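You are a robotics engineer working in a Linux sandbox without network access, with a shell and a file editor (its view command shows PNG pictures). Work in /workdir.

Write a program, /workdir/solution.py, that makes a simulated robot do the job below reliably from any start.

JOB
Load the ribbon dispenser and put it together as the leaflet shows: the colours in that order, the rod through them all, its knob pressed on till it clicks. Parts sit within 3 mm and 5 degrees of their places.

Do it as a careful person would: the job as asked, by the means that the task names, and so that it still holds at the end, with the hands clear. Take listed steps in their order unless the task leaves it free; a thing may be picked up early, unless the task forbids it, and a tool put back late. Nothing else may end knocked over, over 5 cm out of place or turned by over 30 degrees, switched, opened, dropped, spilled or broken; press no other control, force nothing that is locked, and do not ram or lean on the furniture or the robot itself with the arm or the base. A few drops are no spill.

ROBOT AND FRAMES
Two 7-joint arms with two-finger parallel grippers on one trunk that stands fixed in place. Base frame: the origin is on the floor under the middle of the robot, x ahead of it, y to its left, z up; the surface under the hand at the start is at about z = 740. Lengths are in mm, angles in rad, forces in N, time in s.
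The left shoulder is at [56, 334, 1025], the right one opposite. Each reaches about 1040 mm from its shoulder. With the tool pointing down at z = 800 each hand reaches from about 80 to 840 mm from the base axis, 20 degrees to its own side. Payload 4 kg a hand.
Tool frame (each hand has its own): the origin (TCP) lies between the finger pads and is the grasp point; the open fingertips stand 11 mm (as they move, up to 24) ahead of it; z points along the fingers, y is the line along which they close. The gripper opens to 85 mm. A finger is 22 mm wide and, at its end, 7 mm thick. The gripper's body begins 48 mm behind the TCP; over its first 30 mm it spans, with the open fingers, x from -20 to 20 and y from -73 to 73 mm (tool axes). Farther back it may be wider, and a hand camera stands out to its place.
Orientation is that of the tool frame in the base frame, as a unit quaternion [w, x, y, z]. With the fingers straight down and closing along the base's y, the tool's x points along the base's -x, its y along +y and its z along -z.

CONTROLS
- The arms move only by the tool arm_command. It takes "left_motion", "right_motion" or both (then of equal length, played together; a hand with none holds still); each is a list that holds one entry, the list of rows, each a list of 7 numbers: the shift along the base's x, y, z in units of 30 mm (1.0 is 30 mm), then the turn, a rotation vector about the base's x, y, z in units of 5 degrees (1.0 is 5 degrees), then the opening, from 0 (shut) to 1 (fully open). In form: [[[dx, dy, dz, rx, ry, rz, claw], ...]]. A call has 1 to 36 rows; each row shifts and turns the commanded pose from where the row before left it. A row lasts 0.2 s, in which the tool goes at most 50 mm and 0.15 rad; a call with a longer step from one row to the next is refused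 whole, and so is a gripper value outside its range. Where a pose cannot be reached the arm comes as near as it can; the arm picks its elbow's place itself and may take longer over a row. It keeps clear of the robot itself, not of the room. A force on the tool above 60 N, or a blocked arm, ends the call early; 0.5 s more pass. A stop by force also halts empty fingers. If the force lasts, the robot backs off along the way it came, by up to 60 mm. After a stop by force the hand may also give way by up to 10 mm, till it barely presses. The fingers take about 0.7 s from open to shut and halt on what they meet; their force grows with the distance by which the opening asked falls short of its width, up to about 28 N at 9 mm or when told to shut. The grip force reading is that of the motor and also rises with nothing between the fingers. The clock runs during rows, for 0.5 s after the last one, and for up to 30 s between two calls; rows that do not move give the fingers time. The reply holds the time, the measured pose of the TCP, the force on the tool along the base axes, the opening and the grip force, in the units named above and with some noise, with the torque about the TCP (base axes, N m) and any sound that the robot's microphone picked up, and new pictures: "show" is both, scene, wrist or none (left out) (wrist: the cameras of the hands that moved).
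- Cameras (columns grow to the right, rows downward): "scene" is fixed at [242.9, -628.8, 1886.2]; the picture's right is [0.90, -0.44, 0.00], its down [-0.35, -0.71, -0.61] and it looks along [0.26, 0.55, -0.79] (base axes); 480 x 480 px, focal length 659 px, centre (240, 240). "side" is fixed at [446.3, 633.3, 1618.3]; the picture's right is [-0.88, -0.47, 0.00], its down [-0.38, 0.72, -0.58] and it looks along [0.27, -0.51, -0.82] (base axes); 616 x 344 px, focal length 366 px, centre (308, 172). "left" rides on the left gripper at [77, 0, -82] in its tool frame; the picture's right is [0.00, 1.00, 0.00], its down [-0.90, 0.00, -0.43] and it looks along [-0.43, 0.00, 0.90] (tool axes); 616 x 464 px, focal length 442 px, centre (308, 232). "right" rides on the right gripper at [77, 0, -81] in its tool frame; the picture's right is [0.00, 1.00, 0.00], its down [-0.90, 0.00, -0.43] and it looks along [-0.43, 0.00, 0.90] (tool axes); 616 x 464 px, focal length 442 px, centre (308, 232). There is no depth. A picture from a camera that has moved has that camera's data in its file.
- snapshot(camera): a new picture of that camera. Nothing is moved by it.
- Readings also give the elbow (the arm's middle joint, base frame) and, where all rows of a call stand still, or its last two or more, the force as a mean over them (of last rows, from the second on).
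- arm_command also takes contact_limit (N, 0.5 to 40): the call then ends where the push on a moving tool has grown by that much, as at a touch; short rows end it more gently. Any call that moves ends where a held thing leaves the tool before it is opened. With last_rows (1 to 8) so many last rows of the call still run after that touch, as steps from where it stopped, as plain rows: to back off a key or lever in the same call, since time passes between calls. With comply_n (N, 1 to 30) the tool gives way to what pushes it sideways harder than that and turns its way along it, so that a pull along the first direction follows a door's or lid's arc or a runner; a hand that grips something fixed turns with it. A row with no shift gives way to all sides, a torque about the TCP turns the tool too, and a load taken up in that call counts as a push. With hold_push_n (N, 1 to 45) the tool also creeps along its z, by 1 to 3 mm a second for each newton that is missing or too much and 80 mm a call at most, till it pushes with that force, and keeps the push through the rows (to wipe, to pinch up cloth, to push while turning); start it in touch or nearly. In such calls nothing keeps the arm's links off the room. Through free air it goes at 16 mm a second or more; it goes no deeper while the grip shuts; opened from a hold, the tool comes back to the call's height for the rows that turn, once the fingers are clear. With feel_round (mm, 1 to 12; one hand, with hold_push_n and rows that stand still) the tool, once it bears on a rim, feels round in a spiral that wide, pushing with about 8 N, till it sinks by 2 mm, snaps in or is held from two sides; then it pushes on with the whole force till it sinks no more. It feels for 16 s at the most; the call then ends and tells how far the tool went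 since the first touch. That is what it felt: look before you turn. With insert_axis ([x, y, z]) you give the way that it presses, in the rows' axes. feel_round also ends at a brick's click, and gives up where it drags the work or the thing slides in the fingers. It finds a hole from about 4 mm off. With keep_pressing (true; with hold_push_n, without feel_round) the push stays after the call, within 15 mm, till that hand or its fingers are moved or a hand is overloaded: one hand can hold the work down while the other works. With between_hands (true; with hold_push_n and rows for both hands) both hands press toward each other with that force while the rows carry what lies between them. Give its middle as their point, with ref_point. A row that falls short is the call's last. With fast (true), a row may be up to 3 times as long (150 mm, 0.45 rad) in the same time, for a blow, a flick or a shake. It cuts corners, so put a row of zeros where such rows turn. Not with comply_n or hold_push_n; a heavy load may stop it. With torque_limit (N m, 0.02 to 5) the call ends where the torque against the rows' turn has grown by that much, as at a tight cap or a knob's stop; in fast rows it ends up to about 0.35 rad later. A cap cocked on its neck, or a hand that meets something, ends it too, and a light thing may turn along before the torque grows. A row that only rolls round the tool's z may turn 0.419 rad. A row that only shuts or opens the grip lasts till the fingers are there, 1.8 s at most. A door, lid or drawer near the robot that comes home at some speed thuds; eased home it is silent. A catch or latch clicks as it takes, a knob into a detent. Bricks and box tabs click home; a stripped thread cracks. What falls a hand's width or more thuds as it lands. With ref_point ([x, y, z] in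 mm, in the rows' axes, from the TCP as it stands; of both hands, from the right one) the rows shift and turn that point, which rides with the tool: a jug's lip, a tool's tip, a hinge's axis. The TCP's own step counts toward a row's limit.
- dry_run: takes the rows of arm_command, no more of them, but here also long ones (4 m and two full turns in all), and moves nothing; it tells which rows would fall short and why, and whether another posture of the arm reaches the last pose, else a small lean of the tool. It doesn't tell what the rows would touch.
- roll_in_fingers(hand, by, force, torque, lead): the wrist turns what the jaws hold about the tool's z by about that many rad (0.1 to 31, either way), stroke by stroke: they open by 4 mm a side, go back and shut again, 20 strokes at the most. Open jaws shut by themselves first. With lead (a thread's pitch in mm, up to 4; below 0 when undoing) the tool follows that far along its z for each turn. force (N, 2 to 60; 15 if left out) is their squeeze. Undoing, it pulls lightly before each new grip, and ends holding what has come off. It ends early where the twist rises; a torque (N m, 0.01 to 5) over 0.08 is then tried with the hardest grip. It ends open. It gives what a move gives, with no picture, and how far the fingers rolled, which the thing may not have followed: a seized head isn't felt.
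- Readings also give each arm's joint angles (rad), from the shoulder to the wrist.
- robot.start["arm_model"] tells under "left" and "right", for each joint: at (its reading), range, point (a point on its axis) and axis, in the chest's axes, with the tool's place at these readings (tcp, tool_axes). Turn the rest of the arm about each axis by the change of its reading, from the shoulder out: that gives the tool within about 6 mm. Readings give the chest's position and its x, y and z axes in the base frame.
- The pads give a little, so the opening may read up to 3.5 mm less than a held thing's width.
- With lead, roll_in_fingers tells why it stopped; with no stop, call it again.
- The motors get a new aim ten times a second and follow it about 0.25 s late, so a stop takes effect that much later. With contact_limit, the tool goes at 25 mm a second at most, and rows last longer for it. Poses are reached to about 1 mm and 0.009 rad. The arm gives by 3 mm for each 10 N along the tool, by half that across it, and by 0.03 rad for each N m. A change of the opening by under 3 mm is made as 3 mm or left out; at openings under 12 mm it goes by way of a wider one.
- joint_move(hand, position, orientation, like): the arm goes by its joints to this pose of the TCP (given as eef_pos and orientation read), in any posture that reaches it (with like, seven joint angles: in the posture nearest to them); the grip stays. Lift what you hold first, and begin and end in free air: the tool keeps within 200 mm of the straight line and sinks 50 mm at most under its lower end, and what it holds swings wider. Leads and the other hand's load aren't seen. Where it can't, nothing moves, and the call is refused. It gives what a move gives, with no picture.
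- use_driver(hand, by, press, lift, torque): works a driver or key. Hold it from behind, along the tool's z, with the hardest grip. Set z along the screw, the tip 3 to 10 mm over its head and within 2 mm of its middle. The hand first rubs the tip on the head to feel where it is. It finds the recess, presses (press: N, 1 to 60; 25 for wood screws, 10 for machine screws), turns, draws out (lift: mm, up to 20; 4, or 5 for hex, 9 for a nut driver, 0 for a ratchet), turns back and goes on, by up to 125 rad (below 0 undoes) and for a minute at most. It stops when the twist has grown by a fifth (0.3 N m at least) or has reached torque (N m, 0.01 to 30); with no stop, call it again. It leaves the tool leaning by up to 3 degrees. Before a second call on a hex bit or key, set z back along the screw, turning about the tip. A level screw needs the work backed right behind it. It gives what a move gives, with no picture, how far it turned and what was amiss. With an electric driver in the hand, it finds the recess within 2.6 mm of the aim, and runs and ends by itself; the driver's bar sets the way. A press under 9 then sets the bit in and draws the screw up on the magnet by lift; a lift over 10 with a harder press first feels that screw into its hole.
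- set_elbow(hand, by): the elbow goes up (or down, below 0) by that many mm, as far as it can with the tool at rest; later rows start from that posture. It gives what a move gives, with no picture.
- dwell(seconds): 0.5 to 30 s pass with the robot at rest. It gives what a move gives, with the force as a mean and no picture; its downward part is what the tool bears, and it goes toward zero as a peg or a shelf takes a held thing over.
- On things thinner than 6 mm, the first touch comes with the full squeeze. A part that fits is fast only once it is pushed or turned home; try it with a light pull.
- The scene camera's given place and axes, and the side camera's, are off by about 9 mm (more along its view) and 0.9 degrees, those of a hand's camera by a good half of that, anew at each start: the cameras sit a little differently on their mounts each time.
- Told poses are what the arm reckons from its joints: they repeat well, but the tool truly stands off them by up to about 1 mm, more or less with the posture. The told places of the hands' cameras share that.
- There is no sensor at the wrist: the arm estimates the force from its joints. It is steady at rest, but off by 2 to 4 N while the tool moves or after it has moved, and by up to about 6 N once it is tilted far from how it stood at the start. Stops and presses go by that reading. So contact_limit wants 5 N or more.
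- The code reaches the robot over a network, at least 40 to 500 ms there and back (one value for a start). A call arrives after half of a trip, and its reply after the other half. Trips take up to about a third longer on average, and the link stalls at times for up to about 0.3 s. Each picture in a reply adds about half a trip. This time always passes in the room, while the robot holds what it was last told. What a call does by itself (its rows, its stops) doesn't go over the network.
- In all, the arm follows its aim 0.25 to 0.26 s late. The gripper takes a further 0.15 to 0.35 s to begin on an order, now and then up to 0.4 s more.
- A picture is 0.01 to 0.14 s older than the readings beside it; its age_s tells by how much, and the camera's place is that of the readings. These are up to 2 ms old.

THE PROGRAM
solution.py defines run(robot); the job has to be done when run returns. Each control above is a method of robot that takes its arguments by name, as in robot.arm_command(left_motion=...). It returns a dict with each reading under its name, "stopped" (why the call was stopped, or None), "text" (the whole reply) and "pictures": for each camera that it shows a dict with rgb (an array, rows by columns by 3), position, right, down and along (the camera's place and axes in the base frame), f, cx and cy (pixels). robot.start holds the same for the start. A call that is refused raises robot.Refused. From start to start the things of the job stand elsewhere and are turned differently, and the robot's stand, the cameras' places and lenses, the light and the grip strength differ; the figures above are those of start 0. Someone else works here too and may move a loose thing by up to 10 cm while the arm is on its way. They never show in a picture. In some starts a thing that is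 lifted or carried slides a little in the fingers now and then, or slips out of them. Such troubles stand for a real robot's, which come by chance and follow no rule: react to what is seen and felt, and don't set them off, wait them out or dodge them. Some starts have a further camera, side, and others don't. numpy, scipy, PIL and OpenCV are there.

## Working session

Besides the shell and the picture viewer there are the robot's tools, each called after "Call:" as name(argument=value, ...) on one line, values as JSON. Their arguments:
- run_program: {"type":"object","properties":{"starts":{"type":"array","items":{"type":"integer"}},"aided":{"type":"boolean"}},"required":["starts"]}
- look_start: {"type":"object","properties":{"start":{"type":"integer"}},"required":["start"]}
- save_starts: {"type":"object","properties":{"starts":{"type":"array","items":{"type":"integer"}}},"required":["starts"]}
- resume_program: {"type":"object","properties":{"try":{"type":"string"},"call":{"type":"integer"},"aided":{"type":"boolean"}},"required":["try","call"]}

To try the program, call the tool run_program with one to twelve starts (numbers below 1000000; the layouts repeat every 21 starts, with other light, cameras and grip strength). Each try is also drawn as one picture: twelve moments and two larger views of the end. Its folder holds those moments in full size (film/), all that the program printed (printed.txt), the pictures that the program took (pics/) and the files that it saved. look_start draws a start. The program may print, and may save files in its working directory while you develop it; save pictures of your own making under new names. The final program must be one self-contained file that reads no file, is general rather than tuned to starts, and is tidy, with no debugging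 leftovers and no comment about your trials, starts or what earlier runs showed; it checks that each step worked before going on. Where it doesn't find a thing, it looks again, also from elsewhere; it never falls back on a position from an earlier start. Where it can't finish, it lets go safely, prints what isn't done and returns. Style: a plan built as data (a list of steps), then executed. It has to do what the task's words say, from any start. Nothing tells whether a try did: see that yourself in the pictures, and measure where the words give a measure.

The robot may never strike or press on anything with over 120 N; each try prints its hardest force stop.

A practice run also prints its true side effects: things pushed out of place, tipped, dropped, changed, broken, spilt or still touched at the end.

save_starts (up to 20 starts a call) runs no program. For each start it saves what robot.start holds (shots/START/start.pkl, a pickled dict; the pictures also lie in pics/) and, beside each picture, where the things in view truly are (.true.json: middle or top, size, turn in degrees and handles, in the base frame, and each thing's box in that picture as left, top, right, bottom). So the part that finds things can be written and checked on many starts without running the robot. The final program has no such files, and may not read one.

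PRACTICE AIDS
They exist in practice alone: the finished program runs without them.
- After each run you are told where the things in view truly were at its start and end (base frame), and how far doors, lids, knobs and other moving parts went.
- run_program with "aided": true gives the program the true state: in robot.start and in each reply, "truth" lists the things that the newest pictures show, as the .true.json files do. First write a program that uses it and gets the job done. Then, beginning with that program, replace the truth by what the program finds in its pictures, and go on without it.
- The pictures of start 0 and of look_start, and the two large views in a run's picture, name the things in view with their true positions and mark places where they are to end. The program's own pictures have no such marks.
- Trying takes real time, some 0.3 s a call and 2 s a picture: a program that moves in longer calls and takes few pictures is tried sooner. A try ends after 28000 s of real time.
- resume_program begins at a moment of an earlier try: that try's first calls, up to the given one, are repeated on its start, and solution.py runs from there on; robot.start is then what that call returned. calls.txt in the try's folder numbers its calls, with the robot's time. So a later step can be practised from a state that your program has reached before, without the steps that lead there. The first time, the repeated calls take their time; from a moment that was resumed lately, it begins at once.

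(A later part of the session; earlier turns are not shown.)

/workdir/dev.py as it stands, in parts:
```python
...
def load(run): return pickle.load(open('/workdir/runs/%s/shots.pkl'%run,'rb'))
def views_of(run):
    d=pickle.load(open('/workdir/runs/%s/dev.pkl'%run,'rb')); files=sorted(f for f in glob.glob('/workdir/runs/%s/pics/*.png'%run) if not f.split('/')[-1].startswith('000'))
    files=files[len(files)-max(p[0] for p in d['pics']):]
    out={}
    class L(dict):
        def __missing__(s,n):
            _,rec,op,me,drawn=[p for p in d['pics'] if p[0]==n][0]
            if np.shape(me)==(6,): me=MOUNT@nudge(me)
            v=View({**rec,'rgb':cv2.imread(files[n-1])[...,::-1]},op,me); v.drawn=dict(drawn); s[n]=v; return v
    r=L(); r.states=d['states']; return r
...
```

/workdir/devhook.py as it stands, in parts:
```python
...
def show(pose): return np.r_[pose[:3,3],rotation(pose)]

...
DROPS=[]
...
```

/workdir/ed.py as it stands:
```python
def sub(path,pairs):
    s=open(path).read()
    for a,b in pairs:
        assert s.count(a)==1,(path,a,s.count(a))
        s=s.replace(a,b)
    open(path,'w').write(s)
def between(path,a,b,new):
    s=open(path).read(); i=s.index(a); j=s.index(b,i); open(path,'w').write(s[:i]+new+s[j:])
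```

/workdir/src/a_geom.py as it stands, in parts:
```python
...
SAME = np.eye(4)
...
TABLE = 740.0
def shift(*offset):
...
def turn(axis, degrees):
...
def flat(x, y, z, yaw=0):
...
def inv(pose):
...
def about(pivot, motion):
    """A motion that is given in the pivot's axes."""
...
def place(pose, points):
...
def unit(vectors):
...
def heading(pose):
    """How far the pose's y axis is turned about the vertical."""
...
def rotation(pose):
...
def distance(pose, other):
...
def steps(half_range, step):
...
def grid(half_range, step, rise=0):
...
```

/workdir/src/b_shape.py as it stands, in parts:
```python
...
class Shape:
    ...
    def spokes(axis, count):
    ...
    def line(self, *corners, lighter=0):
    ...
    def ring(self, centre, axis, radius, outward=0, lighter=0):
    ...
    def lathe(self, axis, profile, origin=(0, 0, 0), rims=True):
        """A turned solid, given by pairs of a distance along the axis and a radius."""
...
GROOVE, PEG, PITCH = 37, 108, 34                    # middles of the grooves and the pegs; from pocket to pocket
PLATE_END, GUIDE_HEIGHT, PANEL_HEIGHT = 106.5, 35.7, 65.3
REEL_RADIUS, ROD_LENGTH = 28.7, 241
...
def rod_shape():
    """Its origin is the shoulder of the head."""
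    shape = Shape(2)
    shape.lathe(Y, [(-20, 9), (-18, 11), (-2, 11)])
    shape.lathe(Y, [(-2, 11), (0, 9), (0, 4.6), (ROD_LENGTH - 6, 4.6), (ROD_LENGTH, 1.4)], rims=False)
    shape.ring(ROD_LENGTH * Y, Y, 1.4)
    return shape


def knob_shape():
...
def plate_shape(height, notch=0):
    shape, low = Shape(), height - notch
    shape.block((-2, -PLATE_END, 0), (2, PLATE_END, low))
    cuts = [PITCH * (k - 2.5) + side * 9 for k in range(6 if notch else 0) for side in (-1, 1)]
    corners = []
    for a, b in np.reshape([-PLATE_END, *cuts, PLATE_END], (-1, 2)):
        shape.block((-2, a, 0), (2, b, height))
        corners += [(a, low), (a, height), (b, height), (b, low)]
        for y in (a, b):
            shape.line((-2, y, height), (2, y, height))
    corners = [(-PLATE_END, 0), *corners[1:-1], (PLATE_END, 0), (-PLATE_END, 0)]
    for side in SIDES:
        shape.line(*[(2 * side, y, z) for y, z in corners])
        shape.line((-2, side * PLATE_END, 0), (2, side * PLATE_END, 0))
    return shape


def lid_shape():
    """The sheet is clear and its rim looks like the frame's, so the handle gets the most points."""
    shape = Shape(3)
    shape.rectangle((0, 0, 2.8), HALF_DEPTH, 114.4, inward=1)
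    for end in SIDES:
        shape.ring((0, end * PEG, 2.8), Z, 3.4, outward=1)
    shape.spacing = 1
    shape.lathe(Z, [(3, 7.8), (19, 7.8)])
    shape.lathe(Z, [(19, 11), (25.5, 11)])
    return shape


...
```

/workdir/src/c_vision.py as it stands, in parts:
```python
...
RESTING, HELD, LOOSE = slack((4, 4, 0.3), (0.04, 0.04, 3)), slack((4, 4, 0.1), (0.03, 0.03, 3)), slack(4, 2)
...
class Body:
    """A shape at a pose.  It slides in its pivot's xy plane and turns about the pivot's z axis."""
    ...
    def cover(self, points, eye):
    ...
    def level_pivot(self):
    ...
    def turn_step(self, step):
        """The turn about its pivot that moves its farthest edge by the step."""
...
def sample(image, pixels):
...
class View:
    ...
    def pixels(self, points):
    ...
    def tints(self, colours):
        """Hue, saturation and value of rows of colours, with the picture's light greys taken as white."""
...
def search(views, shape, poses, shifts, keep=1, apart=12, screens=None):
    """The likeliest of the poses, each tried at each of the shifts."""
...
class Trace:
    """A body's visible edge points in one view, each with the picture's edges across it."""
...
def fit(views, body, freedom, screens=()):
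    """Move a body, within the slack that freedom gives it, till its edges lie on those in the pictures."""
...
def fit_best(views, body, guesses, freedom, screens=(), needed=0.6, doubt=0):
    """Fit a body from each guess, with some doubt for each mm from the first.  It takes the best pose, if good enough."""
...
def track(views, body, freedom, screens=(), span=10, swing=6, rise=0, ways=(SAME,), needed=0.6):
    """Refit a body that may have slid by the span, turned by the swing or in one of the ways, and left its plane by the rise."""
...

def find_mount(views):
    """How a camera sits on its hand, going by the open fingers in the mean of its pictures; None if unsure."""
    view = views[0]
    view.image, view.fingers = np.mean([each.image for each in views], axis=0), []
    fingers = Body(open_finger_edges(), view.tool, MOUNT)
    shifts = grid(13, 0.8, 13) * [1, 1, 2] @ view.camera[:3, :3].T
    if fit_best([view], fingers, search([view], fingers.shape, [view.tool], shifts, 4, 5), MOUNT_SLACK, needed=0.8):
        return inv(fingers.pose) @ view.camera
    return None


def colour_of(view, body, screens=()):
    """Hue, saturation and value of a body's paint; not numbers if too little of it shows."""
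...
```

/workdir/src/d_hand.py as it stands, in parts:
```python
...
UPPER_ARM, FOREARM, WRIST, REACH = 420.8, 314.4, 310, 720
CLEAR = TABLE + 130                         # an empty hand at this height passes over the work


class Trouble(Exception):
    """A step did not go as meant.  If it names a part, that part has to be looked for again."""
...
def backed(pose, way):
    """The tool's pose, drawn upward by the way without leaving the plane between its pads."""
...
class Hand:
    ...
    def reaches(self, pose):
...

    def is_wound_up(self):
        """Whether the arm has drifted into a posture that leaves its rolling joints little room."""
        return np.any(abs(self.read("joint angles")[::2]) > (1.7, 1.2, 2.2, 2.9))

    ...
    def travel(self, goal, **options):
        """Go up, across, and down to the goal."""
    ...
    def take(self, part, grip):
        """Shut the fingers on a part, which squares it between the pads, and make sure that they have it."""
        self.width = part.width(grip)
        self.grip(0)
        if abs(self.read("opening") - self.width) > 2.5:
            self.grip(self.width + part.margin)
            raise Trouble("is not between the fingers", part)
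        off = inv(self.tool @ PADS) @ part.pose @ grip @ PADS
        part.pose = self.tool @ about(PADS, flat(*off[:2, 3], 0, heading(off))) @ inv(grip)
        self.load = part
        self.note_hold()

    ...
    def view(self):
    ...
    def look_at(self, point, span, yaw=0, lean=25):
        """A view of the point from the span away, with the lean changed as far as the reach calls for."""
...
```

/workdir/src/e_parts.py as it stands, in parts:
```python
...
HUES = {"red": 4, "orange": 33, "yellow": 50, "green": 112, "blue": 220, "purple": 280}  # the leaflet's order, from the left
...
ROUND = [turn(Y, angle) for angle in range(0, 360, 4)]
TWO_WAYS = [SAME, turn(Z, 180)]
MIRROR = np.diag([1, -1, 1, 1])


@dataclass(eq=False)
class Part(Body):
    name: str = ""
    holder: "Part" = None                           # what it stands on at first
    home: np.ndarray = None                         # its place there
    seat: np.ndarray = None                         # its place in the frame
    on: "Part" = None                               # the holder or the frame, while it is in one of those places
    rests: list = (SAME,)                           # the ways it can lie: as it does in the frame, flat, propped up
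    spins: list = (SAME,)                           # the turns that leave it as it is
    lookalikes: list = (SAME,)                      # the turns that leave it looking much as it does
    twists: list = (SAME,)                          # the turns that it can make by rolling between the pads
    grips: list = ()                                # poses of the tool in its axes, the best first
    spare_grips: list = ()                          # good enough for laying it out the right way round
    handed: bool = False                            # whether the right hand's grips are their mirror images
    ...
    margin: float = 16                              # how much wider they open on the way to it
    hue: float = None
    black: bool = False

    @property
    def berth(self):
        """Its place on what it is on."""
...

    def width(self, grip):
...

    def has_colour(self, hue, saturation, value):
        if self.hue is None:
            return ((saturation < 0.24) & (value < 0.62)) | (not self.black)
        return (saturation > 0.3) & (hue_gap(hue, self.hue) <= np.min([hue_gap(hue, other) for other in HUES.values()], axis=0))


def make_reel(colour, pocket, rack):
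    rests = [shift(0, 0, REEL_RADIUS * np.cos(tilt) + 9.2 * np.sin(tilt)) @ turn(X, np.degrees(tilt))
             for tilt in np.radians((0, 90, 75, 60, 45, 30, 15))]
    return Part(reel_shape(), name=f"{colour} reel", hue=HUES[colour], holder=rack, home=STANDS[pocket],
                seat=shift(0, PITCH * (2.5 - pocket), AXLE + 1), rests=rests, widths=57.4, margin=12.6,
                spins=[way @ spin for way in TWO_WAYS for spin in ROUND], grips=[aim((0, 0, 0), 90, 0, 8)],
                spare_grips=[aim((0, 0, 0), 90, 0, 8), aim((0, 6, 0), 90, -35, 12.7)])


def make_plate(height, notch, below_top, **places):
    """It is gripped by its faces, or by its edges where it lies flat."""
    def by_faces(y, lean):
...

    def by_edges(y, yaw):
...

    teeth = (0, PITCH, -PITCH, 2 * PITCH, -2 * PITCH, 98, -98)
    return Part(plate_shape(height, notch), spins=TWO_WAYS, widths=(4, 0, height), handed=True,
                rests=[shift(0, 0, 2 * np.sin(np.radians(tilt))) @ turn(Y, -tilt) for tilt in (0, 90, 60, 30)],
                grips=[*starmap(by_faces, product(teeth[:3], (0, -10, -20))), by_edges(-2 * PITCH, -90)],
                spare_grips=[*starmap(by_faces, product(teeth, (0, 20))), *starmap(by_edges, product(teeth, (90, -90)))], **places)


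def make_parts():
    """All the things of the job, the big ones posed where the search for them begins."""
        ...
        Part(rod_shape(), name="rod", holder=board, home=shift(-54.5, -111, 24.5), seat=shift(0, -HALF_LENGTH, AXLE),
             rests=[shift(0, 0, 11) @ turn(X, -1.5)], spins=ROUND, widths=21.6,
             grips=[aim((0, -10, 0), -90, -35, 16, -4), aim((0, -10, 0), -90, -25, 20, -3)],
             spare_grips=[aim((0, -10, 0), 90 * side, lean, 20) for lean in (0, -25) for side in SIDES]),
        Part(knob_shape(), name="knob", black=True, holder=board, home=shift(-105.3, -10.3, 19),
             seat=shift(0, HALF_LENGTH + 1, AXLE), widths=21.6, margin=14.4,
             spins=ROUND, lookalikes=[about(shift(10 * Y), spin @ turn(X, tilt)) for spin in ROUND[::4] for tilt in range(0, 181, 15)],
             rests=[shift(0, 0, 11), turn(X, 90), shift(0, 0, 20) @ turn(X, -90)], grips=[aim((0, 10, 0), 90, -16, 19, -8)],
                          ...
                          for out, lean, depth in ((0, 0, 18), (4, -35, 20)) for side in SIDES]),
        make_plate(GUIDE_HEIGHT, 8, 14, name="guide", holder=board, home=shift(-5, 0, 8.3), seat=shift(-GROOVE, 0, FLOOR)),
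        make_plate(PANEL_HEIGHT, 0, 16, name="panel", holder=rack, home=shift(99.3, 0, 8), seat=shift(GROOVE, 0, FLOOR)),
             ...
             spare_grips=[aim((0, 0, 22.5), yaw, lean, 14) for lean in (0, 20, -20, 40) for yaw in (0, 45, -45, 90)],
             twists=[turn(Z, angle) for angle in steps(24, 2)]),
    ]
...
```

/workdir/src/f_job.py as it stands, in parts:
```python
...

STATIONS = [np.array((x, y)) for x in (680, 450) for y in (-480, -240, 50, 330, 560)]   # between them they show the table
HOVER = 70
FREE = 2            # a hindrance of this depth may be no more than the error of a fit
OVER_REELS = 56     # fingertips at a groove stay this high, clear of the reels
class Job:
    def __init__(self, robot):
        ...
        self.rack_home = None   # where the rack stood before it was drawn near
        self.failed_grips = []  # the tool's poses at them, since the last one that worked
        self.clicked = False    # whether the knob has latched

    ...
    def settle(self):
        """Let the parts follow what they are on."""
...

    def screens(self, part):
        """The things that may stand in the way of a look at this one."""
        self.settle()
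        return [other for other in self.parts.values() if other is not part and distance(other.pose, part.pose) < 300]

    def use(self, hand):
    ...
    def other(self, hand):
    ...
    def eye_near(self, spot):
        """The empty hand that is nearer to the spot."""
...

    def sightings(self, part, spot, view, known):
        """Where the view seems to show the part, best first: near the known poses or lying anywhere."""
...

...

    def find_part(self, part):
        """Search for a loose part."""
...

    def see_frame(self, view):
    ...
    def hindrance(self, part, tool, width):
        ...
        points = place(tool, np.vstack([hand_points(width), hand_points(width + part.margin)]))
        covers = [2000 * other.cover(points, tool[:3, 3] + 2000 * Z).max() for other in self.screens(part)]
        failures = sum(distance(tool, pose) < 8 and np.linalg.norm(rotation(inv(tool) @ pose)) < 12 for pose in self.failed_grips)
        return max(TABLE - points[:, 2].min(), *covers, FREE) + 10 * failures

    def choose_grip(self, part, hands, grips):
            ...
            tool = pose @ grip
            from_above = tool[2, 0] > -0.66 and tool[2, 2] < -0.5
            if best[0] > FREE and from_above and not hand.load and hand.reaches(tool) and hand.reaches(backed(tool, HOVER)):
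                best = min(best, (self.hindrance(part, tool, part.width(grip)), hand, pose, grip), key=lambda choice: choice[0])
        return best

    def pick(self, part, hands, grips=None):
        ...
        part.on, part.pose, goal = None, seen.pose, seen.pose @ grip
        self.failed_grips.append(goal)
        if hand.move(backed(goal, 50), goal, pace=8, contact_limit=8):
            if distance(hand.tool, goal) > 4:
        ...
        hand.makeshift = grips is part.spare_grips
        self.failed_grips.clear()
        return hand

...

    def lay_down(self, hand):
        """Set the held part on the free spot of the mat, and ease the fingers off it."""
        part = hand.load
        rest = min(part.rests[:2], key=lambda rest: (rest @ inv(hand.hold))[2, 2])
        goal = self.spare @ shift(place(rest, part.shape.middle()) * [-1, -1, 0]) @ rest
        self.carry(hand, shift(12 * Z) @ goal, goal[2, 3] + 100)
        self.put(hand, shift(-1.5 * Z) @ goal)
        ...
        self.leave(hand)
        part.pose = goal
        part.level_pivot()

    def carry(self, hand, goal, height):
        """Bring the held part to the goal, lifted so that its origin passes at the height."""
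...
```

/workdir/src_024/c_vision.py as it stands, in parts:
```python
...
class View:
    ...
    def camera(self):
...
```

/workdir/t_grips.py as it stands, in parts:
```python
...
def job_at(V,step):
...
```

View /workdir/v/a.png

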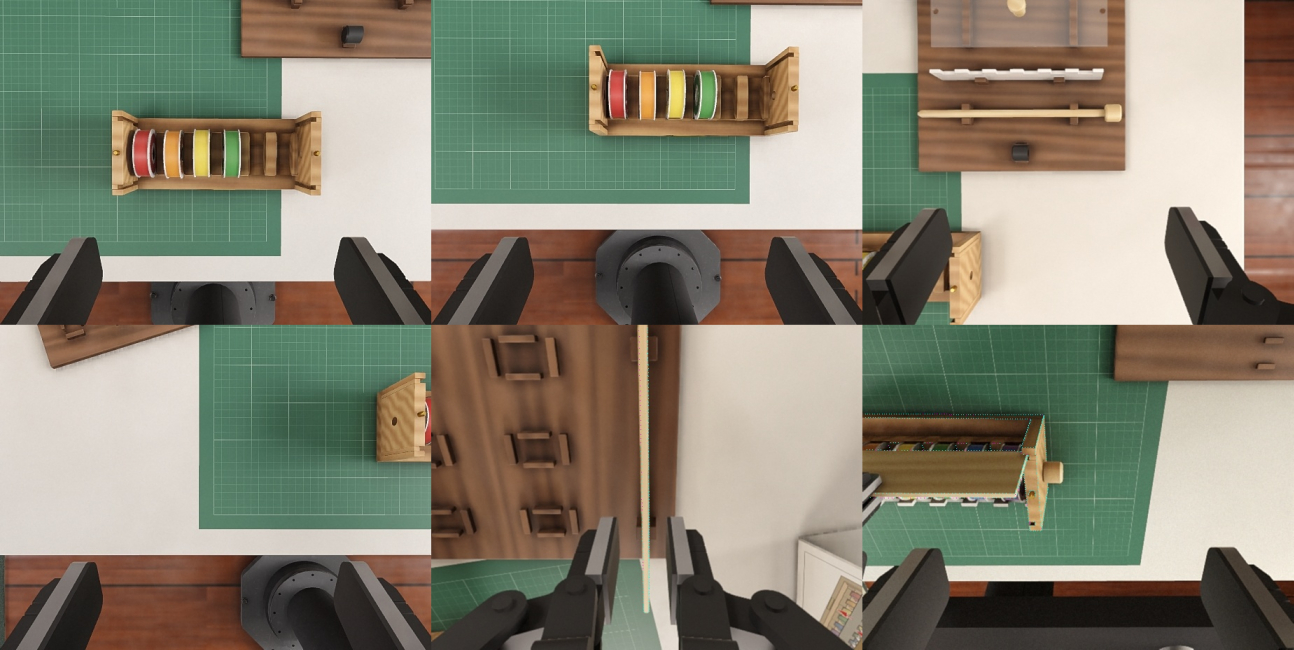

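View /workdir/runs/030_start2/film/11_584s.png

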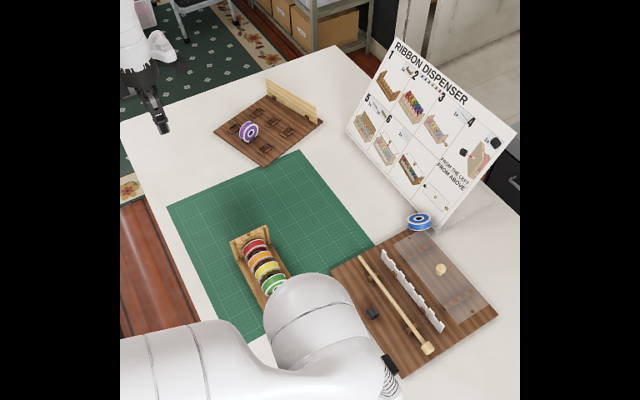

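```bash
cd /workdir && for d in runs/02[4-9]* runs/030*; do grep -H "TROUBLE" $d/log.txt 2>/dev/null | grep -v "on purpose\|resumed" | head -1 | sed 's#runs/##; s#/log.txt:!! TROUBLE##'; done; echo; grep -h -B3 "TROUBLE.*slipped" runs/02[4-9]*/log.txt runs/030*/log.txt | grep -E "^ +c[0-9]+" | sed -E 's/ +/ /g; s/ ?T \[[^]]*\]//; s/ J \[[^]]*\]//;s/F \[[^]]*\]//' | cut -c1-130
```

```text
024_start2 the guide is out of reach
024_start3 the guide is out of reach
024_start4 the knob is not where it was
024_start5 the knob is not in the fingers as it should be
024_start6 the fingers missed the knob
025_start6 the rack did not follow the hand
025_start7 the left arm was held up: out of reach
025_start8 the knob is not between the fingers
027_start12 the guide cannot be gripped where it lies
027_start2 the knob is not between the fingers
027_start8 the frame is not where it was
027_start9 the panel is not where it was
028_start12 the knob slipped out of the fingers
028_start14 the lid does not sit in its place
028_start15 the knob slipped out of the fingers
028_start20 the guide slipped out of the fingers
028_start9 the guide slipped out of the fingers
029_start21 the left arm was held up: out of reach
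029_start22 the guide is not free to be gripped
029_start23 the guide is not free to be gripped
030_start0 the guide is not between the fingers
030_start2 the blue reel is nowhere to be seen
030_start3 the frame slipped out of the fingers
030_start4 the guide slipped out of the fingers
030_start6 the right arm was held up: out of reach
030_start7 the left arm was held up: out of reach

 c150 t308 r n1 d[0. 0. 0.] r[ 0. 0. -0.] @ [657.8, -324.3, 777.5]  o 22.0 
 c151 t311 r n7 d[ 0.6 0.8 92.1] r[ 0.1 -0.1 -0.2] @ [658.8, -323.0, 870.8]  o 22.0 
 c152 t313 r n17 d[-262.9 323.1 -88.4] r[-0. 0.1 0.4] @ [521.6, -155.3, 870.4]  o 0.0 ['stopped in row 8 (right hand): the held th
 c266 t526 l n1 d[0. 0. 0.] r[-0. 0. 0.] @ [742.5, 330.4, 823.2]  o 4.0 
 c267 t528 l n6 d[-0.5 -0.4 88.9] r[-0.1 -0.2 -0.1] @ [742.3, 330.6, 912.0]  o 4.0 
 c268 t531 l n14 d[-205.5 -330.6 -4.3] r[ 0. 0.1 -11.5] @ [610.7, 119.7, 912.4]  o 0.0 ['stopped in row 9 (left hand): the held th
 c159 t317 l n5 d[ 0. -0. -35.] r[ 0. -0. 0.] @ [392.8, 11.4, 766.6]  o 35.6 {'contact_limit': 8} 
 c160 t318 l n1 d[0. 0. 0.] r[ 0. -0. 0.] @ [392.6, 11.3, 766.5]  o 21.2 
 c161 t320 l n9 d[ 0.6 -0.7 123.6] r[-0. -0.1 0. ] @ [393.0, 10.6, 852.6]  o 0.0 ['stopped in row 7 (left hand): the held thing le
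 c192 t370 r n5 d[ -0. 0. -35.] r[ 0. 0. -0.] @ [704.6, -225.8, 793.7]  o 20.0 {'contact_limit': 8} 
 c193 t371 r n1 d[0. 0. 0.] r[-0. 0. -0.] @ [704.6, -225.8, 794.1]  o 4.0 
 c194 t373 r n6 d[ 0. 0.2 87.6] r[-0.2 -0. -0. ] @ [704.8, -226.9, 880.9]  o 0.0 
 c207 t479 r n5 d[ 0. -0. -34.7] r[-0. -0. 0.] @ [705.4, -327.5, 795.9]  o 19.8 {'contact_limit': 8} 
 c208 t481 r n1 d[0. 0. 0.] r[ 0. 0. -0.] @ [705.3, -327.6, 795.9]  o 3.8 
 c209 t482 r n6 d[-0. -0.2 87.5] r[-0.2 0.2 -0.1] @ [705.6, -326.6, 851.7]  o 0.0 ['stopped in row 4 (right hand): the held thing 
 c34 t109 l n1 d[0. 0. 0.] r[-0. 0. -0.] @ [695.7, 104.4, 779.2]  o 14.4 
 c35 t111 l n3 d[-0.2 0.3 30.5] r[ 0.2 0.2 -0.2] @ [695.1, 104.6, 810.1]  o 14.4 
 c36 t112 l n9 d[-196.2 -104.7 -22. ] r[ -0.2 -0. -17.5] @ [688.8, 101.6, 810.1]  o 0.0 ['stopped in row 1 (left hand): the held t
 c269 t596 r n10 d[ -1.4 -0.4 -70.4] r[-0. 0. -0.1] @ [757.6, -189.8, 793.4]  o 20.0 {'contact_limit': 8} 
 c270 t598 r n1 d[0. 0. 0.] r[-0. 0. 0.] @ [757.6, -189.9, 793.5]  o 3.9 
 c271 t599 r n6 d[-0.5 0.3 88.2] r[-0.1 -0. -0.1] @ [757.0, -189.9, 868.9]  o 0.0 ['stopped in row 6 (right hand): the held thing 
```

```bash
cd /workdir && cp -r src src_030 && python - <<'E'
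from ed import *
sub('src/b_shape.py',[("""        shape.line((-2, side * PLATE_END, 0), (2, side * PLATE_END, 0))
    return shape
""","""        shape.line((-2, side * PLATE_END, 0), (2, side * PLATE_END, 0))
        shape.paint += [(2.1 * side, y, z) for y, z in product(steps(100, 10), (0.3 * low, 0.7 * low))]
    return shape
""")])
E
cat > t_col.py <<'E'
from dev import *
P=make_parts(); res={'guide':[],'panel':[]}
for d in sorted(glob.glob('runs/02[89]*')+glob.glob('runs/030*')+glob.glob('runs/027*')):
    run=d.split('/')[-1]; V=views_of(run); pk=pickle.load(open(d+'/dev.pkl','rb'))
    for n,rec,op,me,drawn in pk['pics']:
        for name,pose in drawn:
            if name in res and pose[2,3]>TABLE+20 and abs(pose[2,2])>0.99:
                c=colour_of(V[n],Body(P[name].shape,pose))
                if not np.isnan(c[0]): res[name].append((*c,int(run[:3]),int(run.split('start')[1]),n))
for k,v in res.items():
    v=np.array(v); print(k,len(v)); print(np.percentile(v[:,:3],[0,3,10,50,90,97,100],axis=0).T)
E
python t_col.py
```

```text
guide 69
[[ 22.26  29.2   30.22  36.48 117.24 166.21 207.05]
 [  0.     0.01   0.01   0.13   0.21   0.28   0.41]
 [  0.54   0.56   0.65   0.73   0.78   0.86   0.86]]
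panel 62
[[29.77 31.38 35.77 37.18 39.04 40.11 41.32]
 [ 0.31  0.32  0.36  0.45  0.49  0.52  0.57]
 [ 0.49  0.51  0.53  0.64  0.76  0.81  0.9 ]]
```

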